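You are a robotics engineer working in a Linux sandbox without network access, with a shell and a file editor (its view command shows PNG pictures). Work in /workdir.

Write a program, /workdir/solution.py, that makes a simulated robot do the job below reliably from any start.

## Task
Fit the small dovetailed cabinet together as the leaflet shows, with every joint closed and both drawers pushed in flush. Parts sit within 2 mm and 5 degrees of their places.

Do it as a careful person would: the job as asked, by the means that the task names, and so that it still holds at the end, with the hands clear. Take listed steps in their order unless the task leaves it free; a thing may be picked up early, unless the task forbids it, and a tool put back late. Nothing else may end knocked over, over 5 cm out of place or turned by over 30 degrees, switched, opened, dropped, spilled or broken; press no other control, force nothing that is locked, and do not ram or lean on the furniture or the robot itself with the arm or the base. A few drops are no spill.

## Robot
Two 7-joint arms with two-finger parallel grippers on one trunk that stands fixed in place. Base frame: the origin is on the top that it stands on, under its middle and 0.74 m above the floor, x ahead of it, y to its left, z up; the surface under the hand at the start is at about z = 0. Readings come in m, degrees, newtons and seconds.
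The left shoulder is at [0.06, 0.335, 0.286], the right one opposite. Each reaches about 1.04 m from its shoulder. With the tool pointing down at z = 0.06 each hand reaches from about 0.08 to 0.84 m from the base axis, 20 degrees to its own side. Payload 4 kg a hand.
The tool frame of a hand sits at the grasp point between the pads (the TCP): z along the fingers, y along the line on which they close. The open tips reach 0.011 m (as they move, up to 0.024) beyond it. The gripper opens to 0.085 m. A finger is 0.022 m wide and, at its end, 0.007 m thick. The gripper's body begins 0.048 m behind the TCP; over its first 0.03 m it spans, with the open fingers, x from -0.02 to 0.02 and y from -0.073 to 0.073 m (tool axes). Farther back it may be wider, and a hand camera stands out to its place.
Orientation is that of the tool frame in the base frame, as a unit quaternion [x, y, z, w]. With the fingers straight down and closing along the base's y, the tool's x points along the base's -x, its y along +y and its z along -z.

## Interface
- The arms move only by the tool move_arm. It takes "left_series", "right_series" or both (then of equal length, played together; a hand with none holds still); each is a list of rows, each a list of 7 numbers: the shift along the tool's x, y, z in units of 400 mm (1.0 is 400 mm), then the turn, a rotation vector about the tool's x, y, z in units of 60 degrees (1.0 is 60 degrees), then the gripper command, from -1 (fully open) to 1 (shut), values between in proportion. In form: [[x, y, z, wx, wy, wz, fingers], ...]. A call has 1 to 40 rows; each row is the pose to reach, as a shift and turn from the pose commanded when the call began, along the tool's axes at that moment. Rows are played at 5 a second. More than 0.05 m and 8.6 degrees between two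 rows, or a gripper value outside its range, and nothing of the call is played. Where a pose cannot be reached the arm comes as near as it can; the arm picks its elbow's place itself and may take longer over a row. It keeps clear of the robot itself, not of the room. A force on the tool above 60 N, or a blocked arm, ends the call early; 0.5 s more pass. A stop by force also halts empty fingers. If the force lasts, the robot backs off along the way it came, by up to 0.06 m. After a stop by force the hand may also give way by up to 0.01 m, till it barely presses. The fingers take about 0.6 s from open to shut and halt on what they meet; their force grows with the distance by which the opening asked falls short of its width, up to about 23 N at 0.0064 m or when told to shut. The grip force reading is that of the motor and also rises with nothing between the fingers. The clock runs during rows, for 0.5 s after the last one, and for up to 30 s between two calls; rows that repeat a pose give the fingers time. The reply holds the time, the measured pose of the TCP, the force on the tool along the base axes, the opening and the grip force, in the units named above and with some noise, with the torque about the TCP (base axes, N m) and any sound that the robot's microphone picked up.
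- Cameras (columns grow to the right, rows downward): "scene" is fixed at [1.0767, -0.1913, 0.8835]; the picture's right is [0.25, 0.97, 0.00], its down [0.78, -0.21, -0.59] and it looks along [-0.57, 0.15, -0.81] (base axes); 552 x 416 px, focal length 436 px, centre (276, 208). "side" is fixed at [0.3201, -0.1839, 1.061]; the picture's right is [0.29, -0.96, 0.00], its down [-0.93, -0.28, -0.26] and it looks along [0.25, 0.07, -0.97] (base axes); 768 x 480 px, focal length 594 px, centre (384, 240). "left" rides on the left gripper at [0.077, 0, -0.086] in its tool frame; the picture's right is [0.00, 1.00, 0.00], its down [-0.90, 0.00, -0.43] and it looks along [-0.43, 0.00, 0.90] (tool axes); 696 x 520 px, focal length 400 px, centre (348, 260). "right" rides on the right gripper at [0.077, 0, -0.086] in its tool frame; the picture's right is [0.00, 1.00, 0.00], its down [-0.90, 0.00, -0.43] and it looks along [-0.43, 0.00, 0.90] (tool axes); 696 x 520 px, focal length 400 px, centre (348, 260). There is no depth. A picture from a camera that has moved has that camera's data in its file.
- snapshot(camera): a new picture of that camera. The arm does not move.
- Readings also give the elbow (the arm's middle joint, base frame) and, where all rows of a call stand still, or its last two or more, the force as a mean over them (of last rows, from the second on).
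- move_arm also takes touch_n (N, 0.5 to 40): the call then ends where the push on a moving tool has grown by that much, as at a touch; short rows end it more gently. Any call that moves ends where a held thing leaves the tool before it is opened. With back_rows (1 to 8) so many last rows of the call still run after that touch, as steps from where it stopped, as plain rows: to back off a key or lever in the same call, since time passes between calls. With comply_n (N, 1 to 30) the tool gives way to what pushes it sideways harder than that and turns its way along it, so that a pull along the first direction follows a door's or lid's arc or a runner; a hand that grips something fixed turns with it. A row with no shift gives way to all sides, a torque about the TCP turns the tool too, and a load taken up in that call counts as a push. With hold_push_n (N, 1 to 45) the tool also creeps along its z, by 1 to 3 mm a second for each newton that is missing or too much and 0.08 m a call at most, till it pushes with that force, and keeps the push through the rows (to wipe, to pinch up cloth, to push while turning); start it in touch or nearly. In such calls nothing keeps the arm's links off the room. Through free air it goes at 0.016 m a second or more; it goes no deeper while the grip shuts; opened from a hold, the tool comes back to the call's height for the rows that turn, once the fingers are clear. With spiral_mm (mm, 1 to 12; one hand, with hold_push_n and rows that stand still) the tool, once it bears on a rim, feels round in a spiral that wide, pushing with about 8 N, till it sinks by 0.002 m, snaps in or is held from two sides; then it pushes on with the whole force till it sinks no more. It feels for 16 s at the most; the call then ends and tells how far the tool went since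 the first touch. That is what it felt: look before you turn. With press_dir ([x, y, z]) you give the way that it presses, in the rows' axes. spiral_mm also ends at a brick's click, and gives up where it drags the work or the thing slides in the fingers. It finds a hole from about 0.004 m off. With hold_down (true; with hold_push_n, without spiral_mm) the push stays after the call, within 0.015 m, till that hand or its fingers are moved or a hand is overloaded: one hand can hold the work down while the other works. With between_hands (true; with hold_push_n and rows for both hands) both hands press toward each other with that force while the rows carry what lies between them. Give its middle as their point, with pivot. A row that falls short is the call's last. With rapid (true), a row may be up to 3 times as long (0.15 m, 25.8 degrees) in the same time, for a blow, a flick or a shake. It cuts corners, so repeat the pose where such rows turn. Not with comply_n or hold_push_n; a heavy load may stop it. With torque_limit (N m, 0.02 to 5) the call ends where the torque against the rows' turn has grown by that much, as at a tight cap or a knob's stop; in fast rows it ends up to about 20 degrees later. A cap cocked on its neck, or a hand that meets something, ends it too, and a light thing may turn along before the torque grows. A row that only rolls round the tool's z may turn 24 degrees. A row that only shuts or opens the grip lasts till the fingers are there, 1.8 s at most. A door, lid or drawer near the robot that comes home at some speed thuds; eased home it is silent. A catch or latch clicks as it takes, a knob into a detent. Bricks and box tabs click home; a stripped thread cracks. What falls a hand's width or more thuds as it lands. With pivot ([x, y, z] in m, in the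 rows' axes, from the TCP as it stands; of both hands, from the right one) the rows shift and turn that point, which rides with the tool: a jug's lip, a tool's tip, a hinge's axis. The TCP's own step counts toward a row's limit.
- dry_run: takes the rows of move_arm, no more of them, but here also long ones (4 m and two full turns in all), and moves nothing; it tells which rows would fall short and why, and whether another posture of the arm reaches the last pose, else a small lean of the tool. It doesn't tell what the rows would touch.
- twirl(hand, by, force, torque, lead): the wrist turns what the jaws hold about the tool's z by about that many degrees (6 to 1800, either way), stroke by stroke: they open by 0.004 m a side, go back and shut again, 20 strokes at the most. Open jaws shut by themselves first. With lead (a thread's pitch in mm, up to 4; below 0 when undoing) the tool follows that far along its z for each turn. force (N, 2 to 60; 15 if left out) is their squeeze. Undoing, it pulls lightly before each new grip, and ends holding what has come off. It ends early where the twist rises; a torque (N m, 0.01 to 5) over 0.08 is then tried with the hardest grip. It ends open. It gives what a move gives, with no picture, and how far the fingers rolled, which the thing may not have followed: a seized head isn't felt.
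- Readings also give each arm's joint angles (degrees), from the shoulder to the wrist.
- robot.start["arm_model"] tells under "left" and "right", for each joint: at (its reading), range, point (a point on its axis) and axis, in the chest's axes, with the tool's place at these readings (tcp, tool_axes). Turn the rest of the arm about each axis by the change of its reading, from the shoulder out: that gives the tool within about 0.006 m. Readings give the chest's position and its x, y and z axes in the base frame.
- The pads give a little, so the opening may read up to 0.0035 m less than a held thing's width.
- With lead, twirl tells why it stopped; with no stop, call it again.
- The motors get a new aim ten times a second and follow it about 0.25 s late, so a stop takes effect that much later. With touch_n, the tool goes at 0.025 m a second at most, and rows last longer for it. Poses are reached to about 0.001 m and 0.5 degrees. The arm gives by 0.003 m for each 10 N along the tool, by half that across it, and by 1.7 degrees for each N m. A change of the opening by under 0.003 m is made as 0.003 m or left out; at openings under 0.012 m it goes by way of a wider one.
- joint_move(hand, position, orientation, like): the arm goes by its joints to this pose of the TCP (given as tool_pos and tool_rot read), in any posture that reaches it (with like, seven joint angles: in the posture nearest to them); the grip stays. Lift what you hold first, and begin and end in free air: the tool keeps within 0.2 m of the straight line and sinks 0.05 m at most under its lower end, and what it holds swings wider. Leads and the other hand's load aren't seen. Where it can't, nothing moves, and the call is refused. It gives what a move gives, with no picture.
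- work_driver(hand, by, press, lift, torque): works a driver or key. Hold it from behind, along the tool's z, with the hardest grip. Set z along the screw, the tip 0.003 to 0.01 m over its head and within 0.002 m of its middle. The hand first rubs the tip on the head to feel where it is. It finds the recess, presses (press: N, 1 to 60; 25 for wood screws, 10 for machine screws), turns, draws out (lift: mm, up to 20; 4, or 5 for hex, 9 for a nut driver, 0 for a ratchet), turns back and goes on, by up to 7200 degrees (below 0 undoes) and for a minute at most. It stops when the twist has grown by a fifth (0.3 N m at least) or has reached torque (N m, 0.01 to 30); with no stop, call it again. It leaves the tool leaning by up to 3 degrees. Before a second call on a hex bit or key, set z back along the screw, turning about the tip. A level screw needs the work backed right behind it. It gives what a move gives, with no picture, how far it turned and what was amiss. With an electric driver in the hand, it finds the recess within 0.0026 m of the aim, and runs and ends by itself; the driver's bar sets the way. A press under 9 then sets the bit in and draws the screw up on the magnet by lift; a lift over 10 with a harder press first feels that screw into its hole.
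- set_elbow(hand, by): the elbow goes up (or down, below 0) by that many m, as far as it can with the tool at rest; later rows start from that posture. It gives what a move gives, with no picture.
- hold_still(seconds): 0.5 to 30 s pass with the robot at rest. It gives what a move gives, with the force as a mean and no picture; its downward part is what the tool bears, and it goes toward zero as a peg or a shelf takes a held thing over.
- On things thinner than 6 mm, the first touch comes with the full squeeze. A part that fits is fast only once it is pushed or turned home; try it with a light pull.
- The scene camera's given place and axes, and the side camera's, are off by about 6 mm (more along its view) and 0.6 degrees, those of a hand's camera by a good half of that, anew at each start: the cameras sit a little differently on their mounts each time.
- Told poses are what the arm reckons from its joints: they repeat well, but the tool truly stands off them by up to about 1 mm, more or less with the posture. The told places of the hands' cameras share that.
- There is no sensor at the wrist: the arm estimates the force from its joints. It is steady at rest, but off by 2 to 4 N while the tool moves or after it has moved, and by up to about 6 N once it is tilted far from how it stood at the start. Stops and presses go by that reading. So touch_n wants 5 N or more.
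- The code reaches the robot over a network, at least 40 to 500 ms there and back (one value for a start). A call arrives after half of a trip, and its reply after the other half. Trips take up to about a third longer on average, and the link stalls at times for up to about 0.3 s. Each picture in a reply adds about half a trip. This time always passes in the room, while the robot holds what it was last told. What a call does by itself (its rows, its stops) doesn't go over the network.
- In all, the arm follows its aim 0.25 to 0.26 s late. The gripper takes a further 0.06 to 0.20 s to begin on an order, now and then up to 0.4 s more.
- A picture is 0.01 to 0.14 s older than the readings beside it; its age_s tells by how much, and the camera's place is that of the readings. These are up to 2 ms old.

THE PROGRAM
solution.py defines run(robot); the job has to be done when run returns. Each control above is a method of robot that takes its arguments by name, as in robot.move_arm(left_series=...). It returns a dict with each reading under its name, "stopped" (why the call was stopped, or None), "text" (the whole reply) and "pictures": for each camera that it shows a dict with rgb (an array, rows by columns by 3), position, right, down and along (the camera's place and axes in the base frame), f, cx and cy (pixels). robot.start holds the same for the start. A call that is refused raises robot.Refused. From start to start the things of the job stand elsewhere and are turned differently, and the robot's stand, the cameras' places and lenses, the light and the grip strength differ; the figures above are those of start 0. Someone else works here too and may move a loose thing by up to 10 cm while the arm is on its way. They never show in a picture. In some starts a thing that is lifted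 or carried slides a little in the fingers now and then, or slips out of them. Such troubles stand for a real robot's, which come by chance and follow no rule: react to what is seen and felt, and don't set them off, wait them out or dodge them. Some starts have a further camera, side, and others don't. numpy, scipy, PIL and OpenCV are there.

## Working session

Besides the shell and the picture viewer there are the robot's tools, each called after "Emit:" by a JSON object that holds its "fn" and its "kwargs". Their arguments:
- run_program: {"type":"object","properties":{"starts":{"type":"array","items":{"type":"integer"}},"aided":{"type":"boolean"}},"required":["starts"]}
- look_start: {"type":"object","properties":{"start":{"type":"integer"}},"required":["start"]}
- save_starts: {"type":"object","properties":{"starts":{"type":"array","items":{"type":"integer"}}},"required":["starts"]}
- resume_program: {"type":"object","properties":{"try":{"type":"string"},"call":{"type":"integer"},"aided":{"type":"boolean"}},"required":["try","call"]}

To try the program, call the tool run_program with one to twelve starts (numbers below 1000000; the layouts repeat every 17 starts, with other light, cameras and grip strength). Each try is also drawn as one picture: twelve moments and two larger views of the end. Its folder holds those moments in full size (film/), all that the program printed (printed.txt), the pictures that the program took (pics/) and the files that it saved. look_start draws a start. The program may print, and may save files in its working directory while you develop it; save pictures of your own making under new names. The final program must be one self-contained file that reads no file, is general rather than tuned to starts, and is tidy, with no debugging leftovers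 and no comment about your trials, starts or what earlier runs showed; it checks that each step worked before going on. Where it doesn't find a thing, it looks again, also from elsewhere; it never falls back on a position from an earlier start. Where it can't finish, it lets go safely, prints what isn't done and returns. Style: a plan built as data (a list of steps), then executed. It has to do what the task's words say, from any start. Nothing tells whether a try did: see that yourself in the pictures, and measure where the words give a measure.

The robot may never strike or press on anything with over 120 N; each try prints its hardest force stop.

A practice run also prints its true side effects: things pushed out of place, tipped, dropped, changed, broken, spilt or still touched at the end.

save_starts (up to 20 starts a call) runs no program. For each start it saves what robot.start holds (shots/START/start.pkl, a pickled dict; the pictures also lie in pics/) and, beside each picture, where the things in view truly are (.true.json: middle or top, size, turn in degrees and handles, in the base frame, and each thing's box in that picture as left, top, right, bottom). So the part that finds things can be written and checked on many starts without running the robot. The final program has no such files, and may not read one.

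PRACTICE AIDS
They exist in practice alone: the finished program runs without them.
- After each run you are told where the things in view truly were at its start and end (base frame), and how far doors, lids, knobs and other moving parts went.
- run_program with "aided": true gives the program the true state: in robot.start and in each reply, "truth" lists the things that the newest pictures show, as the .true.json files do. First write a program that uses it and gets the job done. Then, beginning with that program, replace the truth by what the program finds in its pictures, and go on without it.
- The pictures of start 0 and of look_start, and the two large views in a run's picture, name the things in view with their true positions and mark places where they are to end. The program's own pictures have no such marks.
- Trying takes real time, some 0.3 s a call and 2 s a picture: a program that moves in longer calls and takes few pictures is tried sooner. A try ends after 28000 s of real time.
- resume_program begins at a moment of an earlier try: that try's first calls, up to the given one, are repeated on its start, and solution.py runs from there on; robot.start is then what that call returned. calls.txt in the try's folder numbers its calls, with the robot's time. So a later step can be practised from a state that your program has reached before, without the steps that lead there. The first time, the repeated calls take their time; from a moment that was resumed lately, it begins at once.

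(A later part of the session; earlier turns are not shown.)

```bash
cd /workdir && cat src/c_arms.py
```

```text
# ----------------------------------------------------------------------------------- arms

FULL_OPENING = 85.
PARKED = np.array([0., -5, 0, 60, 0, 60, 0])
SWIVELS = np.array(list(itertools.product(np.arange(-90, 91, 10), both(1), both(1))), float).T
MAST = np.array([(0, 0, 25, 62), (0, 0, 60, 55), (50, 0, 85, 30), (-50, 0, 85, 35), (-100, 0, 85, 35), (-130, 0, 850, 130)]
                + [(*point, 26) for point in np.linspace((-10, 0, 84), (-155, 0, 690), 20)], float)


def fingertip(width):
    """How far the tips reach beyond the tool point at this opening."""
    return 11 + 57.15 * (np.sqrt(1 - (width / 114.3 - 0.103) ** 2) - 0.767)


def hand_spheres(width):
    """The hand as spheres (x, y, z, radius) in the tool frame."""
    tip, pad = fingertip(width), width / 2
    finger = [(x, pad + 3.3, tip - back, 3.3) for x in (-7.7, -2.6, 2.6, 7.7) for back in (3.3, 9)]
    finger += [(x, pad + 6.3, tip - back, 6.3) for x in both(4.7) for back in (12, 19, 26, 33)]
    finger += [(x, pad + 24, tip - 47, 10) for x in both(5)]
    finger += [(x, *point, 8) for x in (-11.5, 0, 11.5) for point in np.linspace((pad + 8, tip - 42), (13, -80), 4)]
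    finger += [(0, *point, 15) for point in np.linspace((pad + 24, tip - 55), (52 + width / 8, -66 - width / 5), 3)]
    body = [(0, y, -68, 20) for y in (-20, 0, 20)] + [(0, 0, z, 41) for z in (-125, -160, -200, -240)]
    body += [(-42, y, z, 19) for y in both(8) for z in (-95, -112)] + [(83, 0, -100, 24), (55, 0, -117, 14)]
    body += [(62, y, -156, 26) for y in both(22)]
    return np.array(finger + [(x, -y, z, radius) for x, y, z, radius in finger] + body)


def placed(motion, spheres):
    centres = carry(motion, spheres[:, :3])
    return np.concatenate([centres, np.broadcast_to(spheres[:, 3:], centres.shape[:-1] + (1,))], axis=-1)


def clearance(spheres, things, balls=()):
    """For each row of spheres, its least distance from the table, the things and further spheres."""
    centres, radii = spheres[..., :3], spheres[..., 3]
    least = centres[..., 2] - radii
    for thing in things:
        local = carry(inv(thing.pose), centres)
        near = norm(local - local.clip(thing.shape.low, thing.shape.high), axis=-1) - radii < 60
        local, boxes = local[near][:, None], thing.shape.boxes
        beyond = np.maximum(boxes[:, 0] - local, local - boxes[:, 1])
        distance = norm(beyond.clip(0, None), axis=-1) + beyond.max(-1).clip(None, 0)
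        least[near] = np.minimum(least[near], distance.min(1, initial=99) - radii[near])
    if len(balls):
        distance, index = cKDTree(balls[:, :3]).query(centres, k=3)
        least = np.minimum(least, (distance - balls[index, 3]).min(-1) - radii)
    return least.min(-1)


class Linkage:
    """Forward and inverse kinematics of an arm whose joints roll and pitch by turns."""

    def __init__(self, model, chest):
        points, axes = 1000 * np.array(model['point'] + [model['tcp']]), unit(np.array(model['axis'] + model['tool_axes']))
        for joint in range(6, -1, -1):
            back = Rotation.from_rotvec(-model['at'][joint] * axes[joint], degrees=True).as_matrix()
            points[joint + 1:] = (points[joint + 1:] - points[joint]) @ back.T + points[joint]
            axes[joint + 1:] = axes[joint + 1:] @ back.T
        self.points, self.limits = points + 1000 * np.array(chest), np.array(model['range'])
        self.signs, self.tool_axes = np.sign(axes[:7].sum(1)), np.round(axes[7:].T)
        self.shoulder = np.r_[self.points[0, :2], self.points[1, 2]]
        self.lengths = np.diff(self.points[1::2, 2])

    def forward(self, postures):
        """The joints' places and the tool's pose."""
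        angles, axes = np.radians(postures) * self.signs, np.eye(3)
        places = [np.broadcast_to(self.points[0], angles.shape[:-1] + (3,))]
        for joint, link in enumerate(np.diff(self.points, axis=0)):
            axes = axes @ spin(2 - joint % 2, angles[..., joint])
            places.append(places[-1] + axes @ link)
        tool = np.zeros(angles.shape[:-1] + (4, 4))
        tool[..., :3, :3], tool[..., :3, 3], tool[..., 3, 3] = axes @ self.tool_axes, places[-1], 1
        return np.stack(places, axis=-2), tool

    def inverse(self, tool):
        """A posture for each entry of SWIVELS, and how far each stays from its nearest joint limit."""
        swivel, shoulder_flip, wrist_flip = np.radians(SWIVELS[0])[:, None], SWIVELS[1], SWIVELS[2]
        upper, fore, hand = self.lengths
        aim = np.tile(tool[:3, 3], (len(swivel), 1))
        for _ in range(5):
            reach = aim - hand * tool[:3, 2] - self.shoulder
            span = norm(reach, axis=1, keepdims=True).clip(upper - fore + 10, upper + fore - 0.1)
            ahead = unit(reach)
            aside = unit(np.cross(Z, ahead))
            share = (upper ** 2 + span ** 2 - fore ** 2) / (2 * upper * span)
            up = share * ahead + np.sqrt(1 - share ** 2) * (np.cos(swivel) * np.cross(ahead, aside) + np.sin(swivel) * aside)
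            angles = [np.arctan2(shoulder_flip * up[:, 1], shoulder_flip * up[:, 0]), shoulder_flip * np.arccos(up[:, 2])]
            axes = spin(2, angles[0]) @ spin(1, angles[1])
            out = np.einsum('nji,nj->ni', axes, unit(span * ahead - upper * up))
            angles += [np.arctan2(out[:, 1], out[:, 0]), np.arccos(out[:, 2])]
            rest = np.swapaxes(axes @ spin(2, angles[2]) @ spin(1, angles[3]), 1, 2) @ tool[:3, :3] @ self.tool_axes.T
            angles += [np.arctan2(wrist_flip * rest[:, 1, 2], wrist_flip * rest[:, 0, 2]),
                       wrist_flip * np.arccos(rest[:, 2, 2].clip(-1, 1)),
                       np.arctan2(wrist_flip * rest[:, 2, 1], -wrist_flip * rest[:, 2, 0])]
            postures = np.degrees(np.stack(angles, axis=1)) * self.signs
            miss = tool[:3, 3] - self.forward(postures)[0][:, -1]
            aim += miss
        room = np.minimum(postures - self.limits[:, 0], self.limits[:, 1] - postures) * (1, 2, 1, 2, 1, 2, 1)
        return postures, np.where(norm(miss, axis=1) < 2, room.min(1), -99)

    def spheres(self, postures):
        """The moving links as spheres."""
        places = self.forward(postures)[0]
        shoulder, elbow, wrist = places[..., 1, :], places[..., 3, :], places[..., 5, :]
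        centres = np.concatenate([np.linspace(shoulder, elbow, 8, axis=-2)[..., 2:, :],
                                  np.linspace(elbow, wrist, 6, axis=-2)[..., 1:, :]], axis=-2)
        return np.insert(centres, 3, 54, axis=-1)

    @property
    def column(self):
        return np.array([(*self.shoulder[:2], height, 50) for height in range(20, 240, 36)])


class Arm:
    """One arm with its gripper and camera."""

    def __init__(self, cell, name):
        self.cell, self.name, self.lens = cell, name, Lens()
        self.linkage = Linkage(cell.reading['arm_model'][name], cell.reading['chest position'])
        self.opening, self.correction = FULL_OPENING, np.zeros(3)
        self.held = self.grip = None

    def read(self, what):
        return np.array(self.cell.reading[f'{self.name}_{what}'], float)

    @property
    def posture(self):
        return self.read('joint angles')

    @property
    def width(self):
        return 1000 * float(self.read('width'))

    @property
    def pose(self):
        return frame(1000 * self.read('tool_pos') + self.correction, Rotation.from_quat(self.read('tool_rot')).as_matrix())

    @property
    def spheres(self):
        return np.vstack([self.linkage.spheres(self.posture), placed(self.pose, hand_spheres(self.width))])

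    def call(self, control, **arguments):
        """Use a control of the robot; returns why it stopped early, if it did."""
        try:
            self.cell.reading = getattr(self.cell.robot, control)(**arguments)
        except self.cell.robot.Refused as refusal:
            raise Trouble(f'the {self.name} arm refused {control}: {refusal}') from refusal
        if self.held:
            self.held.pose = self.pose @ self.grip
        return self.cell.reading['stopped']

    def look(self):
        view = View(self.cell.robot.snapshot(camera=self.name)['pictures'][self.name], self.lens)
        view.hand = view.told @ inv(CAMERA)
        self.correction = view.hand[:3, 3] - 1000 * self.read('tool_pos')
        view.mask(np.vstack([self.spheres, self.cell.rest_of_robot(self)]))
        if self.held:
            self.held.pose = view.hand @ self.grip
        return view

    def shift(self, motion, step=20., turn=6., **options):
        """Move straight by a motion given in the tool frame, by at most step and turn in each row."""
        change = twist(motion)
        count = int(np.ceil(max(norm(change[:3]) / step, norm(change[3:]) / turn)).clip(1, 40))
        fingers = 1 - 2 * self.opening / FULL_OPENING
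        rows = [[*(change * row / count / np.repeat((400, 60), 3)).tolist(), fingers] for row in range(1, count + 1)]
        return self.call('move_arm', **{f'{self.name}_series': rows}, **options)

    def line(self, goal, **options):
        return self.shift(inv(self.pose) @ goal, **options)

    def fingers(self, opening):
        self.opening = float(np.clip(opening, 0, FULL_OPENING))
        self.shift(np.eye(4))

    def body(self, width, load=None):
        """The hand and what it holds, given as (thing, grip), as spheres in the tool frame."""
        spheres = hand_spheres(width)
        if load:
            points = carry(load[1], np.vstack([load[0].shape.edge[::4], load[0].shape.face[::6]]))
            spheres = np.vstack([spheres, np.insert(points, 3, 0, axis=1)])
        return spheres

    def room(self, postures, body, without=None):
        """The clearance of the whole arm in each posture."""
        spheres = np.concatenate([self.linkage.spheres(postures), placed(self.linkage.forward(postures)[1], body)], axis=-2)
        return clearance(spheres, self.cell.obstacles(without), self.cell.rest_of_robot(self))

    def stance(self, poses, start=None):
        """The easiest posture at the first pose from which the arm can go straight through the others, and its cost."""
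        postures, room = (np.array(values) for values in zip(*map(self.linkage.inverse, poses)))
        room, jump = room.min(0), abs(np.diff(postures, axis=0)).max((0, 2), initial=0)
        way = abs(postures[0] - (self.posture if start is None else start))
        bend = abs(postures[..., [3, 5]]).min((0, 2))
        costs = (0.25 * abs(SWIVELS[0]) + 0.06 * way.max(1) + 0.02 * way.sum(1) + 0.1 * jump
                 + (25 - room).clip(0, None) + (30 - bend).clip(0, None))
        usable = np.flatnonzero((room > 7) & (jump < 50) & (bend > 12))
        for index in usable[costs[usable].argsort()]:
            links = self.linkage.spheres(postures[:, index])
            if clearance(links, self.cell.obstacles(), self.cell.rest_of_robot(self)).min() > 20:
                return postures[0, index], costs[index]
        return None, np.inf

    def route(self, goal):
        """Postures that lead to the goal with nothing in the way, by up to two stops higher up."""
        body = self.body(max(self.width, self.opening), self.held and (self.held, self.grip))
        start = self.posture
        wanted = np.minimum(self.room(np.array([start, goal]), body, self.held) - 2, 18)
        nodes = [start, goal]
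        for share, lift in itertools.product((0, 0.5, 1), (0.08, 0.16, 0.3, 0.6, 1)):
            nodes.append(start + share * (goal - start))
            nodes[-1][1::2] += lift * (PARKED - nodes[-1])[1::2]
        known = {}

        def clear(a, b):
            if (a, b) not in known:
                shares = np.linspace(0, 1, int(abs(nodes[b] - nodes[a]).max() / 1.5) + 3)
                postures = nodes[a] + shares[:, None] * (nodes[b] - nodes[a])
                tools = self.linkage.forward(np.vstack([nodes[:2], postures]))[1][:, :3, 3]
                needed = (wanted + 0.2 * norm(tools[2:, None] - tools[:2], axis=2)).min(1).clip(None, 18)
                known[a, b] = (self.room(postures, body, self.held) > needed).all()
            return known[a, b]

        paths = [(0, *stops, 1) for count in range(3) for stops in itertools.permutations(range(2, len(nodes)), count)]
        for path in sorted(paths, key=lambda path: sum(10 + norm(nodes[a] - nodes[b]) for a, b in zip(path, path[1:]))):
            if all(map(clear, path, path[1:])):
                return [nodes[index] for index in path[1:]]
        raise Trouble(f'the {self.name} arm has no free way')

    def travel(self, goal):
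        for posture in self.route(goal):
            if abs(posture - self.posture).max() < 0.5:
                continue
            tool = self.linkage.forward(posture)[1]
            stop = self.call('joint_move', hand=self.name, position=(tool[:3, 3] / 1000).tolist(), like=posture.tolist(),
                             orientation=Rotation.from_matrix(tool[:3, :3]).as_quat().tolist())
            if stop:
                raise Trouble(f'the {self.name} arm was stopped on its way: {stop}')

    def park(self):
        """Raise the arm out of the other one's way, turned aside as far as a wall demands."""
        if self.pose[2, 3] < 700:
            postures = np.array([(swing, *PARKED[1:6], self.posture[6].clip(-160, 160)) for swing in (0, 12, -12, 25, -25)])
            self.travel(postures[self.room(postures, self.body(self.opening), self.held).clip(None, 12).argmax()])

    def viewpoint(self, target, distances, elevations, headings):
        """The easiest posture that aims the camera at the target, and its cost; earlier choices are preferred."""
        body, best = self.body(self.opening, self.held and (self.held, self.grip)), (None, np.inf)
        for (far, distance), (low, elevation), heading in itertools.product(enumerate(distances), enumerate(elevations), headings):
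            if 12 * (far + low) > best[1]:
                continue
            tool = frame(target) @ pose(rz=heading) @ pose(ry=90 + elevation) @ pose(z=-distance, rz=90) @ inv(CAMERA)
            if clearance(placed(tool, body), self.cell.obstacles(self.held), self.cell.rest_of_robot(self)) > 18:
                posture, cost = self.stance([tool])
                best = min(best, (posture, cost + 12 * (far + low)), key=lambda choice: choice[1])
        return best

    def look_at(self, target, distances=(200, 260, 340), elevations=(60, 48, 72, 36), headings=range(0, 360, 30)):
        posture, _ = self.viewpoint(target, distances, elevations, headings)
        if posture is None:
            raise Trouble(f'the {self.name} camera cannot be aimed at {np.round(target)}')
        self.travel(posture)
        return self.look()
```

```bash
cd /workdir && cat src/d_cell.py src/e_job.py
```

```text
# ------------------------------------------------------------------------------ the table

FIXTURES = {
    'jig': Pattern(Thing('jig', pose()), Thing('bottom', pose(z=14))),
    'wide rack': Pattern(Thing('wide rack', pose()), Thing('side', pose(55, 0, 35.8)),
                         Thing('side', pose(-55, 0, 35.8, ry=180)), Thing('divider', pose(z=28.7))),
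    'long rack': Pattern(Thing('long rack', pose()), Thing('back panel', pose(z=27.7))),
}
LEAFLET = Pattern(Thing('leaflet', pose()))
LOOSE = ['top', 'drawer', 'drawer', 'handle']
RESTS = {
    'top': [pose()],
    'drawer': [pose()],
    'handle': [pose(), pose(rx=90)],
}
LOOKOUTS = [np.array((x, y, 0.)) for x in (280, 560, 60, 820) for y in (0, -280, 280)]


@functools.cache
def lying(kind):
    """The patterns of a part that rests on the table, one for each way up."""
    return [Pattern(Thing(kind, pose(z=-carry(rest, SHAPES[kind].corners)[:, 2].min()) @ rest)) for rest in RESTS[kind]]


class Cell:
    """The robot and what it knows of the table."""

    def __init__(self, robot):
        self.robot, self.reading = robot, robot.start
        self.arms = [Arm(self, 'right'), Arm(self, 'left')]
        self.things, self.jig = [], None
        self.walls = [Thing('wall', pose(y=420)), Thing('wall', pose(y=-420, rz=180)), Thing('wall', pose(x=620, rz=-90))]
        self.floors = [Thing('wall', pose(z=280, rx=-90))]

    def obstacles(self, without=None):
        return [thing for thing in self.things + self.walls + self.floors if thing is not without]

    def rest_of_robot(self, arm):
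        return np.vstack([MAST] + [other.linkage.column for other in self.arms]
                         + [other.spheres for other in self.arms if other is not arm])

    def of_kind(self, *kinds):
        return [thing for thing in self.things if thing.kind in kinds]

    def cluster(self, thing):
        """The thing's fixture with all that stands in it, or a loose thing alone."""
        root = thing.fixture or thing
        return [root] + [other for other in self.things if other.fixture is root]

    def groups(self, thing, play=0.5):
        """The freedom of a thing's cluster as a whole, and of each part to shift a little in the fixture."""
        root, *parts = members = self.cluster(thing)
        return ([Group(members, frame(root.centre), (4, 4, 1.5, .3, .3, 1.5 if parts else 5))]
                + [Group([part], frame(part.centre), (play, play, .01, .01, .01, play)) for part in parts])

    def measure(self, views, thing, reaches=(10, 6, 4, 3, 2, 2), play=0.5):
        """Fit a thing's cluster to the views, first as a whole; returns how well the thing then agrees with them."""
        groups = self.groups(thing, play)
        fit(views, groups[:1], self.things, reaches[:3])
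        fit(views, groups, self.things, reaches[3:])
        return edge_grade(views, [thing], self.things)

    def engage(self, arm):
        """Make this the working arm: the other one is parked, and the camera's mount is known."""
        for other in self.arms:
            if other is not arm and not other.held:
                other.park()
        if self.jig and not self.floors and not arm.lens.calibrated:
            self.calibrate(arm)

    def calibrate(self, arm):
        """Find how the camera really sits by looking at the jig from different sides."""
        headings, views = list(range(0, 360, 15)), []
        arm.fingers(FULL_OPENING)
        for distances in ((330, 400), (190, 240, 300), (190, 240, 300)):
            views.append(arm.look_at(self.jig.centre + 20 * Z, distances, (58, 48, 70, 36), headings))
            used = np.degrees(np.arctan2(*views[-1].pose[1::-1, 2]))
            headings = [heading for heading in headings if np.cos(np.radians(heading - used)) < 0.8]
            self.adjust_lens(arm.lens, views)
        if edge_grade(views, self.cluster(self.jig), self.things) < 0.5:
            raise Trouble(f'the {arm.name} camera does not agree with itself about the jig')
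        arm.lens.calibrated = True

    def adjust_lens(self, lens, views):
        groups = self.groups(self.jig)
        fit(views, groups[:1], self.things, (24, 16, 10, 6), lens)
        fit(views, groups, self.things, (4, 3, 2, 2), lens)

    def lookouts(self, near=None):
        """Pictures from high up of one place after the other, each by an arm that can get there."""
        for target in LOOKOUTS if near is None else [near, *sorted(LOOKOUTS, key=lambda place: norm(place - near))]:
            for arm in sorted(self.arms, key=lambda arm: arm.pose[2, 3] > 700):
                if clearance(np.array([[*target, 0]]) + 100 * np.r_[Z, 0], self.walls) > 0:
                    try:
                        self.engage(arm)
                        yield arm.look_at(target, (560, 660, 460), (78, 62, 46))
                        break
                    except Trouble:
                        continue

    def add(self, things):
        for part in things[1:]:
            part.fixture = things[0]
        self.things += things

    def find_jig(self):
        """Find the jig, and behind it the leaflet, which stands against whatever ends the table there."""
        views = []
        for view in self.lookouts():
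            views.append(view)
            if found := detect([FIXTURES['jig']], [view], []):
                break
        else:
            raise Trouble('the jig with the bottom is not to be seen')
        self.add(found)
        self.jig = found[0]
        self.walls = [Thing('wall', self.jig.pose @ pose(y=420))]
        behind, leaflet = (self.jig.pose @ pose(0, 290, 130))[:3, 3], None
        for view in self.lookouts(behind):
            views.append(view)
            leaflet = detect([LEAFLET], views, [], spread=(20, 20, 4, .5, .5, 8))
            if leaflet and all(sum(view.sees(end, []).sum() for view in views) > 5 for end in self.ends(leaflet[0])):
                break
        if not leaflet:
            raise Trouble('the leaflet is not to be seen')
        self.add(leaflet)
        rear = carry(inv(self.jig.pose) @ leaflet[0].pose, np.array([(-210, 97, 0), (210, 97, 0)]))[:, 1].max()
        self.walls, self.floors = [Thing('wall', self.jig.pose @ pose(y=max(rear, 420)))], []
        return views

    @staticmethod
    def ends(thing):
        return [carry(thing.pose, thing.shape.edge[abs(thing.shape.edge[:, 0] - end) < 1])
                for end in (thing.shape.low[0], thing.shape.high[0])]

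    def survey(self):
        """Find everything that the job needs."""
        views = self.find_jig()
        self.engage(min(self.arms, key=lambda arm: arm.pose[2, 3] > 700))
        missing = ['wide rack', 'long rack'] + LOOSE
        for view in itertools.chain(views, self.lookouts()):
            for kind in list(missing):
                if found := detect([FIXTURES[kind]] if kind in FIXTURES else lying(kind), [view], self.things):
                    self.add(found)
                    missing.remove(kind)
            if not missing:
                return
        raise Trouble(f'not to be seen: {", ".join(missing)}')


# -------------------------------------------------------------------------------- the job

Hold = namedtuple('Hold', 'axis width spots lean cost')
Hold.__doc__ = """Pads that close along a cabinet axis on one of some spots of a part, best at a lean about that axis."""

Joint = namedtuple('Joint', 'way gates stop hosts holds twins')
Joint.__doc__ = """How a part goes in: its way, the distances from home at which it is lined up and at which it is
let go, the parts that take it, how it can be held, and the turns under which it stays the same."""

HALF_TURNS = [pose(), pose(rx=180), pose(ry=180), pose(rz=180)]
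JOINTS = {
    'side': Joint(-Z, (26, 13), 0, ['bottom'], [Hold(Y, 60, [(0, 0, 12)], 0, 0), Hold(X, 10, [(0, 0, 12)], 0, 25)], HALF_TURNS[:1]),
    'back panel': Joint(-Z, (54, 43), 0, ['side'], [Hold(Y, 3.9, [(0, 0, 7), (25, 0, 7), (-25, 0, 7)], 0, 0)], HALF_TURNS),
    'divider': Joint(-Z, (48, 7), 0, ['bottom'], [Hold(X, 7.7, [(0, -3, 9)], 0, 0)], HALF_TURNS),
    'top': Joint(-Z, (26, 13), 0, ['side'], [Hold(Y, 60, [(x, 0, 4.5) for x in (0, 20, -20, 40, -40)], 0, 0)], HALF_TURNS[:1]),
    'handle': Joint(-Z, (22, 10), 0, ['top'], [Hold(Y, 12.1, [(0, 0, 9)], 0, 0), Hold(X, 71.4, [(0, 0, 9)], 0, 15)], HALF_TURNS[::3]),
    'drawer': Joint(Y, (62, 51), 22, ['bottom'], [Hold(X, 55, [(0, -14, 3), (0, -14, 10)], 30, 0)], HALF_TURNS[:1]),
}
PAD_DEPTH = 8.
HOVER = 65.

Grasp = namedtuple('Grasp', 'tool width cost')
Transfer = namedtuple('Transfer', 'cost arm part twin grip width opening posture')


def grasps(joint):
    """Tool poses about a part's centre in the cabinet's axes, the best first."""
    result = []
    for hold in joint.holds:
        for (rank, spot), lean, side_up in itertools.product(enumerate(hold.spots), range(-60, 61, 10), both(1)):
            approach = Rotation.from_rotvec(lean * hold.axis, degrees=True).apply(-Z)
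            axes = np.array([np.cross(side_up * hold.axis, approach), side_up * hold.axis, approach]).T
            tool = frame(spot + (PAD_DEPTH - fingertip(hold.width)) * approach, axes)
            blind = max(0, axes[:, 0] @ joint.way) if abs(joint.way[2]) < 1 else 0
            result.append(Grasp(tool, hold.width, hold.cost + 12 * rank + 0.8 * abs(lean - hold.lean) + 30 * blind))
    return sorted(result, key=lambda grasp: grasp.cost)


class Job:
    """The actions that the plan is made of."""

    def __init__(self, robot):
        self.cell = Cell(robot)

    def survey(self):
        self.cell.survey()
        self.cell.of_kind('bottom')[0].home = pose()

    def seat(self, kind, home):
        """Where the part belongs, going by the parts that take it."""
        hosts = [thing for thing in self.cell.of_kind(*JOINTS[kind].hosts) if thing.home is not None]
        bottom = self.cell.of_kind('bottom')[0].pose
        drawn, found = [], []
        for host in hosts:
            points = np.array([(host.home[0, 3], home[1, 3] + offset, 0) for offset in both(3)])
            drawn += list(points[:, :2] @ (1, 1j))
            found += list(carry(inv(bottom) @ host.pose @ inv(host.home), points)[:, :2] @ (1, 1j))
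        turn = np.angle(np.vdot(drawn - np.mean(drawn), found - np.mean(found)))
        offset = np.mean(found) - np.mean(drawn) * np.exp(1j * turn)
        return bottom @ pose(offset.real, offset.imag, rz=np.degrees(turn)) @ home

    def short_of(self, kind, home, distance):
        """The part's pose at a distance from its seat, back along its way."""
        return self.seat(kind, home) @ inv(home) @ frame(-distance * JOINTS[kind].way) @ home

    def placing(self, part, home, grip, width):
        """The tool's poses on the way in and away again, if the hand has room for them."""
        joint, others = JOINTS[part.kind], self.cell.obstacles(part)
        way = np.array([self.short_of(part.kind, home, distance) for distance in np.linspace(joint.gates[0], joint.stop, 5)])
        tools = way @ inv(grip)
        away = np.array([tools[-1] @ pose(z=-back) for back in (0, 10, 25, HOVER)])
        strangers = [thing for thing in others if thing.fixture is not self.cell.jig and thing is not self.cell.jig]
        if (clearance(placed(tools, hand_spheres(width)), others).min() > 1.5
                and clearance(placed(away, hand_spheres(min(width + 10, FULL_OPENING))), others).min() > 1
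                and clearance(placed(way, np.insert(part.shape.edge[::4], 3, 0, axis=1)), strangers).min() > 3):
            return [tools[0], tools[-1], away[-1]]

    def picking(self, arm, part, tool, width):
        """The widest useful opening with which the hand gets to a grasp, or None."""
        way = np.array([tool @ pose(z=-back) for back in (0, 6, 15, 30, HOVER)])
        robot = self.cell.rest_of_robot(arm)
        if clearance(placed(tool, hand_spheres(width)), self.cell.obstacles(part), robot) > 0.8:
            for opening in np.minimum(width + np.array([20, 12, 7]), FULL_OPENING):
                if clearance(placed(way, hand_spheres(opening)), self.cell.obstacles(), robot).min() > 1.2:
                    return opening

    def transfer(self, parts, home):
        """The best way for one hand to take one of the parts straight to its home."""
        joint, best = JOINTS[parts[0].kind], None
        for arm in sorted(self.cell.arms, key=lambda arm: arm.pose[2, 3] > 700):
            surcharge = 25 * (arm.pose[2, 3] > 700) + 15 * (not arm.lens.calibrated)
            for grasp, part, twin in itertools.product(grasps(joint), parts, joint.twins):
                if best and grasp.cost + surcharge + 10 > best.cost:
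                    break
                grip = inv(grasp.tool) @ frame((0, 0, 0), home[:3, :3])
                tool = part.pose @ twin @ inv(grip)
                if not (opening := self.picking(arm, part, tool, grasp.width)):
                    continue
                posture, cost = arm.stance([tool @ pose(z=-HOVER), tool, pose(z=HOVER) @ tool])
                if posture is None or not (way := self.placing(part, home, grip, grasp.width)):
                    continue
                cost += grasp.cost + surcharge + arm.stance(way, posture)[1] + (grasp.width + 20 - opening) / 2
                if cost < (best.cost if best else np.inf):
                    best = Transfer(cost, arm, part, twin, grip, grasp.width, opening, posture)
        return best

    def pick(self, transfer):
        arm, part = transfer.arm, transfer.part
        part.pose = part.pose @ transfer.twin
        arm.fingers(transfer.opening)
        arm.travel(transfer.posture)
        for back in (HOVER, 0):
            if self.cell.measure([arm.look()], part) < 0.5:
                raise Trouble(f'the {part.kind} is not where it was seen')
            if back:
                arm.line(part.pose @ inv(transfer.grip) @ pose(z=-30))
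            if stop := arm.line(part.pose @ inv(transfer.grip), step=4, touch_n=8):
                raise Trouble(f'the hand met something beside the {part.kind}: {stop}')
        arm.fingers(0)
        if not transfer.width - 5 < arm.width < transfer.width + 2:
            raise Trouble(f'the fingers did not close on the {part.kind}')
        offset = twist(inv(arm.pose) @ part.pose @ inv(transfer.grip))
        arm.held, arm.grip, part.fixture = part, pose(*offset * (1, 0, 1, 0, 1, 0)) @ transfer.grip, None
        if stop := arm.line(pose(z=HOVER) @ arm.pose, step=8):
            raise Trouble(f'the {part.kind} did not come up: {stop}')

    def observe(self, arm):
        """Measure the held part and the cabinet in one picture."""
        view, part = arm.look(), arm.held
        held = Group([part], view.hand, (1, .5, 1, .5, 1, .5))
        groups = self.cell.groups(self.cell.jig, play=0.3)
        fit([view], [held, groups[0]], self.cell.things, (8, 5, 3))
        fit([view], [held] + groups, self.cell.things, (3, 2, 2))
        arm.grip = inv(view.hand) @ part.pose
        return view

    def line_up(self, arm, home, distance, nudge=np.zeros(3), within=0.2):
        part = arm.held
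        for _ in range(6):
            self.observe(arm)
            goal = self.short_of(part.kind, home @ frame(nudge), distance)
            miss = carry(inv(goal) @ part.pose, part.shape.corners) - part.shape.corners
            way = JOINTS[part.kind].way @ home[:3, :3]
            if norm(np.cross(miss, way), axis=1).max() < within and abs(miss @ way).max() < 1:
                return
            arm.line(goal @ inv(arm.grip), step=4, touch_n=7)

    def insert(self, arm, home):
        part, joint = arm.held, JOINTS[arm.held.kind]
        self.observe(arm)
        posture, _ = arm.stance([self.short_of(part.kind, home, distance) @ inv(arm.grip) for distance in (joint.gates[0], joint.stop)])
        arm.travel(posture)
        self.line_up(arm, home, joint.gates[0], within=0.6)
        self.line_up(arm, home, joint.gates[1])
        way = self.seat(part.kind, home)[:3, :3] @ inv(home)[:3, :3] @ joint.way
        for force in (6, 12, 20, 30):
            left = (self.seat(part.kind, home)[:3, 3] - part.centre) @ way - joint.stop
            print('LEFT', left)
            if not arm.line(frame((left + (0 if joint.stop else 0.3 * force)) * way) @ arm.pose, step=0.6, touch_n=force) and joint.stop:
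                break
            print(self.cell.reading['text'][-400:] if force == 6 else '')
        print('LEFT', (self.seat(part.kind, home)[:3, 3] - part.centre) @ way - joint.stop)
        self.observe(arm)

    def release(self, arm, home):
        part = arm.held
        arm.held, part.fixture, part.home = None, self.cell.jig, home
        arm.fingers(arm.width + 12)
        arm.shift(pose(z=-HOVER), step=10)
        view = arm.look()
        fit([view], self.cell.groups(part) + [Group([part], frame(part.centre), (1, 1, 1, 1, 1, 1))], self.cell.things, (6, 4, 3, 2, 2))
        error = twist(inv(home) @ inv(self.cell.of_kind('bottom')[0].pose) @ part.pose)
        print('SEATED', part.kind, error, edge_grade([view], [part], self.cell.things))

    def fit(self, kind, home):
        parts = [part for part in self.cell.of_kind(kind) if part.home is None]
        transfer = self.transfer(parts, home)
        self.cell.engage(transfer.arm)
        self.pick(transfer)
        self.insert(transfer.arm, home)
        self.release(transfer.arm, home)


PLAN = [
    ('find the jig and the parts', Job.survey, ()),
    ('fit the right side', Job.fit, ('side', pose(65.2, 0, 24.9))),
    ('fit the left side', Job.fit, ('side', pose(-65.2, 0, 24.9, ry=180))),
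    ('fit the back panel', Job.fit, ('back panel', pose(0, 21.8, 24.85))),
    ('fit the divider', Job.fit, ('divider', pose(0, -5.5, 24.45))),
    ('fit the top', Job.fit, ('top', pose(0, 0, 49.8))),
    ('fit the handle', Job.fit, ('handle', pose(0, 0, 62.1))),
    ('fit the right drawer', Job.fit, ('drawer', pose(32, -12, 24.9))),
    ('fit the left drawer', Job.fit, ('drawer', pose(-32, -12, 24.9))),
]


def run(robot):
    job = Job(robot)
    for name, action, arguments in PLAN:
        print('=====', name)
        action(job, *arguments)
```

```bash
cd /workdir && cat dev/hook.py dev/off.py; ls runs; ls runs/010_start2
```

```text
# ======================= development hooks (not part of the final program)
import os, time, pickle, sys, traceback
np.set_printoptions(suppress=True, precision=2, linewidth=250)
DEV = dict(n=0, cell=None, views=[])
def _wrap(owner, name, after=None, before=None):
    f = getattr(owner, name)
    def g(*a, **k):
        if before: before(*a, **k)
        r = f(*a, **k)
        if after: after(r, *a, **k)
        return r
    setattr(owner, name, g)
def _call(r, s, control, **a):
    DEV['n'] += 1
    opts = {k: v for k, v in a.items() if k not in ('left_series', 'right_series', 'hand', 'position', 'orientation', 'like')}
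    print('  #%d' % DEV['n'], s.name[0], control[:5], opts or '', 'p', s.pose[:3, 3], ('q %s dq %.0f' % (s.posture.round(), abs(s.posture - a['like']).max())) if 'like' in a else 'F %s' % s.read('force'), 'w %.1f' % s.width, 't %.0f' % s.cell.reading['clock'], r or '', [l for l in s.cell.reading['text'].split('\n') if 'sound' in l.lower() or 'heard' in l.lower()] or '')
_wrap(Arm, 'call', _call)
def _look(v, s):
    DEV['n'] += 1; DEV['cell'] = s.cell; v.n = DEV['n']; _flush(); DEV['last'] = v; v.arm = s.name
    v.before = [(t.kind, t.pose.copy(), t is s.held) for t in s.cell.things]
    print('  #%d' % DEV['n'], s.name[0], 'look', s.correction)
_wrap(Arm, 'look', _look)
def _flush():
    pass
def _note(v, cell):
    DEV['views'].append(dict(n=v.n, arm=v.arm, told=v.told, focal=v.focal, middle=v.middle, free=np.packbits(v.free), mount=v.lens.mount, bleed=v.lens.bleed, table=v.lens.table_colour, before=v.before, after=[(t.kind, t.pose.copy(), t.home) for t in cell.things]))
def _before_call(s, control, **a):
    if DEV.get('last') is not None: _note(DEV['last'], s.cell); DEV['last'] = None
_wrap(Arm, 'call', None, _before_call)
_wrap(Arm, 'look', None, lambda s: _before_call(s, None))
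_wrap(Cell, 'calibrate', lambda r, c, arm: print('LENS', arm.name, twist(arm.lens.mount), round(arm.lens.bleed, 2), 'jig', twist(c.jig.pose), 'bottom', twist(inv(c.jig.pose) @ c.cluster(c.jig)[1].pose)))
_wrap(Cell, 'survey', lambda r, c: [print('FOUND', t.kind, twist(t.pose).round()) for t in c.things if not t.fixture])
_wrap(Cell, 'measure', lambda r, c, v, t, *a, **k: print('     measure', t.kind, twist(t.pose), 'grade %.2f' % r))
_wrap(Job, 'transfer', lambda r, j, parts, home: print('TRANSFER', r and (round(r.cost), r.arm.name, r.part.kind, r.part.centre.round(), 'grip', twist(r.grip).round(), r.width, r.opening)))
def _obs(v, j, arm):
    b = j.cell.of_kind('bottom')[0].pose; p = arm.held
    rel = inv(b) @ p.pose
    if rel[2, 2] < 0: rel = rel @ pose(ry=180)
    print('     observe rel', twist(rel), 'grip', twist(arm.grip)[:3], 'jig', twist(j.cell.jig.pose), 'grade %.2f %.2f' % (edge_grade([v], [p], j.cell.things), edge_grade([v], j.cell.cluster(j.cell.jig), j.cell.things)))
_wrap(Job, 'observe', _obs)
def _orient(j, kind, home):
    if kind != 'top' or 'truth' not in j.cell.robot.start: return
    top = j.cell.of_kind('top')[0]; tr = [t for t in j.cell.robot.start['truth'] if t['name'] == 'cabinet top'][0]
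    if top.pose[:2, 0] @ [np.cos(np.radians(tr['yaw'])), np.sin(np.radians(tr['yaw']))] < 0: top.pose = top.pose @ pose(rz=180)
    arm = min(j.cell.arms, key=lambda a: a.pose[2, 3])
    for s in (1, -1):
        h = np.degrees(np.arctan2(s * top.pose[1, 1], s * top.pose[0, 1]))
        try: j.cell.measure([arm.look_at(top.centre - s * 30 * top.pose[:3, 1], (170, 220), (40, 50, 30), [h, h + 25, h - 25])], top)
        except Trouble as e: print(e)
_wrap(Job, 'fit', None, _orient)
_run = run
def run(robot):
    t0 = time.time()
    try: _run(robot)
    except Exception: traceback.print_exc(file=sys.stdout)
    if DEV.get('last') is not None: _note(DEV['last'], DEV['cell'])
    pickle.dump(DEV['views'], open('views.pkl', 'wb'))
    print('real %.0f cpu %.0f' % (time.time() - t0, time.process_time()))
    print('\n' * 40)
import sys,glob,pickle,time,os
for f in sorted(glob.glob('/workdir/src/[a-z]_*.py')): exec(compile(open(f).read(),f,'exec'))
np.set_printoptions(suppress=True,precision=2,linewidth=220)
def mkview(d,rgb,lens):
    T=d['told']; v=View(dict(right=T[:3,0],down=T[:3,1],along=T[:3,2],position=T[:3,3]/1000,f=d['focal'],cx=d['middle'][0]+.5,cy=d['middle'][1]+.5,rgb=rgb),lens); v.free=d['free'].copy(); return v
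def survey(path):
    out,th=pickle.load(open(path,'rb')); L={'left':Lens(),'right':Lens()}
    return [mkview(d,rgb,L[n]) for n,d,rgb in out],[Thing(k,p) for k,p in th],L
def draw(v,things,scale=1,allthings=None):
    im=cv2.resize((v.rgb[:,:,::-1]*255*np.where(v.free,1,.6)[...,None]).astype(np.uint8),None,fx=scale,fy=scale,interpolation=cv2.INTER_CUBIC)
    for t in things:
        if t.pose is None: continue
        i=v.edges_in_sight(t,allthings or [x for x in things if x.pose is not None])
        for u in v.outline(t,i)[1][::(2 if scale<2 else 1)]: cv2.circle(im,tuple(np.round(((u+.5)*scale-.5)*16).astype(int).tolist()),8,(0,255,0),-1,cv2.LINE_8,4)
    return im
def grid(ims,cols):
    h=max(i.shape[0] for i in ims); w=max(i.shape[1] for i in ims); ims=[cv2.copyMakeBorder(i,0,h-i.shape[0],0,w-i.shape[1],0) for i in ims]
    ims+=[ims[0]*0]*(-len(ims)%cols); return np.vstack([np.hstack(ims[i:i+cols]) for i in range(0,len(ims),cols)])
002_start3
003_start3
004_start0
006_start16
007_start16
008_start1
008_start8
009_start17
009_start19
009_start20
009_start21
009_start23
009_start24
009_start27
009_start29
009_start31
009_start32
009_start33
009_start8
010_start2
calls.txt
film
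film.png
pics
printed.txt
solution.py
views.pkl
```

```bash
cd /workdir && cat runs/010_start2/printed.txt | cut -c1-260 | head -150
```

```text
===== find the jig and the parts
  #1 l joint  p [536.7  34.8 577.9] q [ 14.  12. -29.  58.  16.  73. 142.] dq 4 w 85.3 t 2  
  #2 l joint  p [561.1 328.8 754.4] q [  2.  -5.   2.  60.  -0.  60. 143.] dq 2 w 85.3 t 4  
  #3 r joint  p [332.8 -31.2 445.8] q [ 58.  12.   1.  69.  13.  98. -85.] dq 1 w 85.3 t 8  
  #4 r look [ 0.49 -0.05 -0.28]
  #5 r joint  p [ 439.99 -277.55  472.02] q [   3.    3.   10.   76.  -18.   93. -116.] dq 10 w 85.3 t 14  
  #6 r look [ 0.32 -0.21 -0.79]
  #7 r move_  p [ 439.82 -277.51  471.41] F [-0.3  1.2 -1.8] w 85.3 t 16  
  #8 r joint  p [ 317.82 -113.11  217.61] q [  31.    9.   -4.  115.   -6.   54. -106.] dq 4 w 85.3 t 19  
  #9 r look [ 0.27 -0.42 -0.75]
  #10 r joint  p [308.27 -35.92  98.95] q [ 45.  28.   0. 114. -10.  40. -67.] dq 0 w 85.3 t 22  
  #11 r look [ 0.3  -0.48 -0.65]
  #12 r joint  p [310.2  -26.78  99.25] q [ 47.  31.  -0. 108.  -4.  46. -30.] dq 1 w 85.3 t 26  
  #13 r look [ 0.28 -0.58 -0.77]
LENS right [ 3.03 -1.84  1.17  0.12 -0.09 -0.32] -0.02 jig [295.46 -30.33  -3.87   0.1   -0.01 -89.78] bottom [-0.02 -0.09 14.    0.   -0.   -0.03]
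FOUND jig [295. -30.  -4.   0.  -0. -90.]
FOUND leaflet [ 608. -151.   -0.    0.    0.  -90.]
FOUND wide rack [216. 200.  -4.   0.  -0. -90.]
FOUND long rack [368. 200.  -5.   0.   0. -90.]
FOUND top [ 389. -190.    4.    0.   -0.   30.]
FOUND drawer [ 459. -306.   18.   -0.   -0.  -17.]
FOUND drawer [ 459. -306.   18.   -0.   -0.  -17.]
FOUND handle [277. 325.  15.  -0.   0. 114.]
===== fit the right side
TRANSFER (18, 'right', 'side', array([216., 145.,  32.]), 'grip', array([  0.,   0.,  23.,   0., 180.,   0.]), 60, np.float64(80.0))
  #14 r move_  p [310.18 -27.08  99.13] F [ 0.7  0.1 -1.6] w 80.5 t 33  
  #15 r joint  p [215.68 143.62 118.73] q [71. 37. -2. 91.  2. 52. 17.] dq 2 w 80.0 t 36  
  #16 r look [ 0.34 -0.46 -0.63]
     measure side [215.2  144.92  32.18  -0.14  -0.29 -89.77] grade 0.85
  #17 r move_  p [215.34 145.24  85.47] F [ 0.7  0.1 -1.5] w 80.5 t 37  
  #18 r move_ {'touch_n': 8} p [214.94 144.64  55.17] F [ 1.4  0.1 -0.9] w 80.0 t 40  
  #19 r look [ 0.06 -0.34 -0.82]
     measure side [215.04 145.    32.08   0.09  -0.1  -89.74] grade 0.82
  #20 r move_ {'touch_n': 8} p [215.16 145.66  54.98] F [ 0.9  0.4 -1.1] w 80.0 t 41  
  #21 r move_  p [215.26 145.66  55.18] F [ 0.9  0.2 -0.8] w 60.0 t 42  
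  #22 r move_  p [214.96 144.96 120.08] F [ 0.  -0.6 -1.3] w 60.0 t 45  
  #23 r look [ 0.34 -0.44 -0.95]
     observe rel [-174.46  -80.32   87.18    0.03    0.47    0.05] grip [-0.49 -0.23 23.03] jig [296.03 -30.17  -3.49  -0.17  -0.2  -89.75] grade 0.85 0.81
  #24 r joint  p [296.44 -94.74  83.75] q [ 43.  25.  -3. 125.   3.  30.  42.] dq 3 w 60.0 t 48  
  #25 r look [ 0.41 -0.7  -0.86]
     observe rel [65.88  1.07 50.49  0.15 -0.06 -0.11] grip [-0.48 -0.25 23.04] jig [294.96 -29.91  -3.87  -0.2   -0.06 -89.76] grade 0.85 0.88
  #26 r move_ {'touch_n': 7} p [295.51 -94.7   84.54] F [ 0.7  0.6 -1.7] w 60.0 t 49  
  #27 r look [ 0.53 -0.42 -0.85]
     observe rel [65.35  0.06 51.27  0.2  -0.1  -0.09] grip [-0.49 -0.25 23.05] jig [295.06 -29.88  -3.92  -0.24   0.03 -89.77] grade 0.86 0.88
  #28 r look [ 0.6  -0.41 -0.85]
     observe rel [65.41  0.05 51.2   0.25 -0.05 -0.13] grip [-0.48 -0.25 23.05] jig [295.07 -29.86  -3.91  -0.34   0.04 -89.78] grade 0.85 0.88
  #29 r move_ {'touch_n': 7} p [296.   -94.41  70.65] F [ 0.3 -0.4  0.3] w 60.0 t 51  
  #30 r look [ 0.42 -0.66 -0.98]
     observe rel [65.34 -0.09 37.47 -0.17  0.05 -0.14] grip [-0.45 -0.26 23.  ] jig [295.07 -30.12  -4.09  -0.36   0.14 -89.74] grade 0.88 0.86
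  #31 r move_ {'touch_n': 7} p [295.82 -94.56  70.82] F [ 0.  -1.1  0.3] w 60.0 t 52  
  #32 r look [ 0.51 -0.78 -0.85]
     observe rel [65.25  0.04 37.59 -0.14  0.13  0.36] grip [-0.46 -0.26 23.  ] jig [295.07 -30.28  -3.84  -0.37   0.09 -89.75] grade 0.88 0.86
  #33 r move_ {'touch_n': 7} p [295.91 -94.88  71.85] F [ 1.2 -0.2  0.4] w 60.0 t 53  
  #34 r look [ 0.49 -0.34 -0.83]
     observe rel [65.29  0.01 38.53  0.35 -0.11 -0.15] grip [-0.46 -0.26 23.01] jig [295.25 -30.01  -3.86  -0.4    0.14 -89.76] grade 0.87 0.86
  #35 r move_ {'touch_n': 7} p [296.09 -93.74  70.67] F [-0.3  0.1  0.5] w 60.0 t 54  
  #36 r look [ 0.42 -0.69 -0.93]
     observe rel [64.79  0.1  37.33 -0.09  0.08 -0.13] grip [-0.47 -0.26 23.01] jig [295.09 -30.02  -3.93  -0.4    0.18 -89.74] grade 0.88 0.86
  #37 r move_ {'touch_n': 7} p [296.02 -94.19  71.77] F [ 1.3 -0.2  0.5] w 60.0 t 55  
  #38 r look [ 0.39 -0.46 -0.96]
     observe rel [64.65  0.21 38.5  -0.11  0.11  0.35] grip [-0.46 -0.25 23.01] jig [294.95 -30.02  -3.93  -0.39   0.17 -89.73] grade 0.88 0.86
  #39 r move_ {'touch_n': 7} p [295.69 -95.06  71.34] F [ 1.3 -0.7  0.4] w 60.0 t 56  
LEFT 13.197058793736183
  #40 r move_ {'touch_n': 6} p [295.79 -94.66  58.64] F [ 0.3 -0.5  1.3] w 60.0 t 62 stopped in row 25 (right hand): the force on the tool changed by as much as was asked; the commanded pose now lies on the row's line, as far along as the tool got 
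2.8, 126.3, 3.2, 25.2, 41.7]
right_elbow: [0.2131, -0.1961, 0.6539]
right joints allow a turn about the tool's z of: [290.0, -200.0]
chest position: [-0.0002, 0.0001, 0.286]
chest axes: [[1.0, 0.0, 0.0], [0.0, 1.0, 0.0], [0.0, 0.0, 1.0]]
stopped in row 25 (right hand): the force on the tool changed by as much as was asked; the commanded pose now lies on the row's line, as far along as the tool got
LEFT 0.5009521476441534
  #41 r move_ {'touch_n': 12} p [295.89 -94.36  58.54] F [-1.4 -1.9 11. ] w 60.0 t 64  

LEFT 0.39986034889372124
  #42 r move_ {'touch_n': 20} p [295.89 -93.96  57.54] F [-2.3 -2.  24.1] w 60.0 t 67  

LEFT -0.5999529570263968
  #43 r move_ {'touch_n': 30} p [296.19 -93.46  47.64] F [-1.5  0.1 20.1] w 60.0 t 70  

LEFT -10.496678579273222
  #44 r look [ 0.26 -0.39 -0.8 ]
     observe rel [64.92  0.07 14.68  0.54  0.74 -0.51] grip [-1.13 -0.22 22.79] jig [295.08 -29.88  -3.86  -0.53   0.29 -89.74] grade 0.53 0.80
  #45 r move_  p [295.86 -93.49  47.8 ] F [ 1.3  0.8 -0.4] w 72.0 t 72  
  #46 r move_  p [294.86 -94.89 105.2 ] F [ 0.  -0.7 -1. ] w 72.0 t 74  
  #47 r look [ 0.08 -0.51 -1.14]
SEATED side [ -0.25   0.13 -10.2    0.4    0.7   -0.62] 0.518952640377227
===== fit the left side
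TRANSFER (14, 'right', 'side', array([215., 255.,  32.]), 'grip', array([ 0.,  0., 23.,  0., -0.,  0.]), 60, np.float64(80.0))
  #48 r move_  p [294.68 -94.91 104.46] F [ 0.  -0.6 -1. ] w 80.0 t 76  
  #49 r joint  p [214.38 254.59 118.56] q [74. 49. -1. 65.  1. 65. 14.] dq 1 w 80.0 t 79  
  #50 r look [ 0.09 -0.35 -0.73]
     measure side [ 215.17  255.06   32.07 -127.04 -127.52    0.02] grade 0.82
  #51 r move_  p [215.49 255.35  85.07] F [ 0.5 -0.9 -1.4] w 80.0 t 80  
  #52 r move_ {'touch_n': 8} p [214.79 254.25  54.47] F [ 0.7 -0.7 -1. ] w 80.0 t 83  
  #53 r look [ 0.32 -0.46 -0.48]
     measure side [215.2  254.86  32.26 126.95 127.49   0.12] grade 0.79
  #54 r move_ {'touch_n': 8} p [215.12 255.34  56.62] F [ 0.3  0.1 -0.9] w 80.0 t 84  
  #55 r move_  p [215.12 255.34  56.62] F [ 0.4 -0.3 -0.5] w 60.0 t 85  
  #56 r move_  p [215.42 254.64 121.52] F [-0.5  0.5 -0.6] w 60.0 t 88  
  #57 r look [-0.04 -0.35 -1.09]
     observe rel [-282.82  -82.71   87.28    0.4     0.51    0.55] grip [-0.35 -0.22 24.06] jig [295.28 -29.86  -3.16  -0.52  -0.02 -90.29] grade 0.81 0.81
  #58 r joint  p [282.66 176.55 145.61] q [65. 38. -2. 84.  1. 54. 24.] dq 1 w 60.0 t 90  
  #59 r joint  p [296.26  36.55  84.11] q [ 58.  34.   1. 106.  -1.  40.  34.] dq 1 w 60.0 t 91  
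  #60 r look [ 0.41 -0.78 -0.82]
     observe rel [-65.66   0.61  50.    -0.02   0.12  -0.65] grip [-0.34 -0.28 24.06] jig [295.5  -30.02  -3.58  -0.24   0.11 -89.83] grade 0.83 0.84
  #61 r move_ {'touch_n': 7} p [296.11  35.12  85.08] F [ 1.  -0.3 -0.9] w 60.0 t 92  
  #62 r look [ 0.4  -0.6  -0.53]
     observe rel [-64.68   0.19  50.89  -0.23  -0.11   0.25] grip [-0.34 -0.27 24.07] jig [295.36 -29.92  -3.49  -0.15   0.03 -89.82] grade 0.82 0.83
  #63 r move_ {'touch_n': 7} p [295.7   36.7   85.77] F [ 1.4 -0.4 -0.5] w 60.0 t 94  
  #64 r look [ 0.78 -1.08 -1.38]
     observe rel [-65.31   0.23  50.74   0.17  -0.37  -0.26] grip [-0.33 -0.28 24.05] jig [295.5  -29.78  -3.78  -0.13  -0.   -89.78] grade 0.83 0.84
  #65 r look [ 0.58 -1.03 -1.34]
     observe rel [-65.26   0.05  50.79   0.13  -0.35  -0.26] grip [-0.31 -0.28 24.02] jig [295.54 -29.65  -3.77  -0.09  -0.01 -89.77] grade 0.84 0.84
  #66 r move_ {'touch_n': 7} p [296.38  34.97  71.96] F [-0.1 -0.1 -0.6] w 60.0 t 96  
  #67 r look [ 0.26 -0.51 -0.73]
     observe rel [-65.02   0.    37.97   0.01   0.38   0.2 ] grip [-0.35 -0.28 24.12] jig [295.58 -29.87  -3.47  -0.13   0.06 -89.83] grade 0.83 0.80
  #68 r move_ {'touch_n': 7} p [296.06  35.69  72.97] F [-0.2 -0.8 -0.5] w 60.0 t 97  
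  #69 r look [ 0.36 -0.28 -0.84]
     observe rel [-65.27   0.12  38.31  -0.31  -0.03   0.21] grip [-0.35 -0.28 24.12] jig [295.59 -29.83  -3.49  -0.06  -0.04 -89.79] grade 0.81 0.81
  #70 r move_ {'touch_n': 7} p [295.36  36.22  72.06] F [ 0.7  0.  -0.5] w 60.0 t 98  
  #71 r look [ 0.54 -0.63 -0.74]
     observe rel [-65.31  -0.36  37.7    0.39   0.16   0.21] grip [-0.35 -0.27 24.11] jig [295.68 -29.78  -3.62  -0.05   0.01 -89.8 ] grade 0.81 0.80
  #72 r move_ {'touch_n': 7} p [295.74  35.97  72.16] F [ 0.8 -0.5 -0.7] w 60.0 t 99  
  #73 r look [ 0.24 -0.51 -0.51]
     observe rel [-65.31  -0.32  37.76  -0.31  -0.    -0.35] grip [-0.34 -0.27 24.09] jig [295.34 -29.77  -3.32  -0.12  -0.06 -89.78] grade 0.83 0.81
  #74 r move_ {'touch_n': 7} p [296.34  36.39  72.99] F [ 2.3  0.9 -0.9] w 60.0 t 100  
  #75 r look [ 0.27 -0.56 -0.71]
     observe rel [-65.73   0.41  38.33   0.43   0.17   0.25] grip [-0.35 -0.27 24.1 ] jig [295.66 -29.71  -3.57  -0.13   0.04 -89.81] grade 0.80 0.82
  #76 r move_ {'touch_n': 7} p [295.87  35.14  71.69] F [ 2.4 -0.3 -1.5] w 60.0 t 101  
LEFT 12.333035410925834
  #77 r move_ {'touch_n': 6} p [295.37  35.74  59.49] F [ 1.3 -0.1 -0.2] w 60.0 t 107 stopped in row 24 (right hand): the force on the tool changed by as much as was asked; the commanded pose now lies on the row's line, as far along as the tool got 
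0.6, 107.3, 0.1, 36.4, 33.3]
right_elbow: [0.1979, -0.1209, 0.6241]
right joints allow a turn about the tool's z of: [270.0, -200.0]
chest position: [-0.0002, 0.0001, 0.286]
chest axes: [[1.0, 0.0, 0.0], [0.0, 1.0, 0.0], [0.0, 0.0, 1.0]]
stopped in row 24 (right hand): the force on the tool changed by as much as was asked; the commanded pose now lies on the row's line, as far along as the tool got
LEFT 0.13277421360006877
  #78 r move_ {'touch_n': 12} p [295.47  35.84  59.39] F [ 0.1 -2.1  8. ] w 60.0 t 109  

LEFT 0.03306161075519902
  #79 r move_ {'touch_n': 20} p [295.67  36.24  59.39] F [-0.7 -3.3 18.2] w 60.0 t 112  

LEFT 0.03336998325765117
  #80 r move_ {'touch_n': 30} p [296.47  37.74  50.19] F [-2.6 -2.3 19.2] w 60.0 t 116  

LEFT -9.164241706573259
  #81 r look [-0.02 -0.32 -0.99]
     observe rel [-66.02   0.03  14.74   0.17  -1.02   0.15] grip [-1.67 -0.25 24.92] jig [295.37 -29.7   -3.59  -0.21   0.   -89.78] grade 0.37 0.74
  #82 r move_  p [296.28  37.58  49.91] F [ 0.6 -0.1 -0.9] w 72.0 t 118  
```

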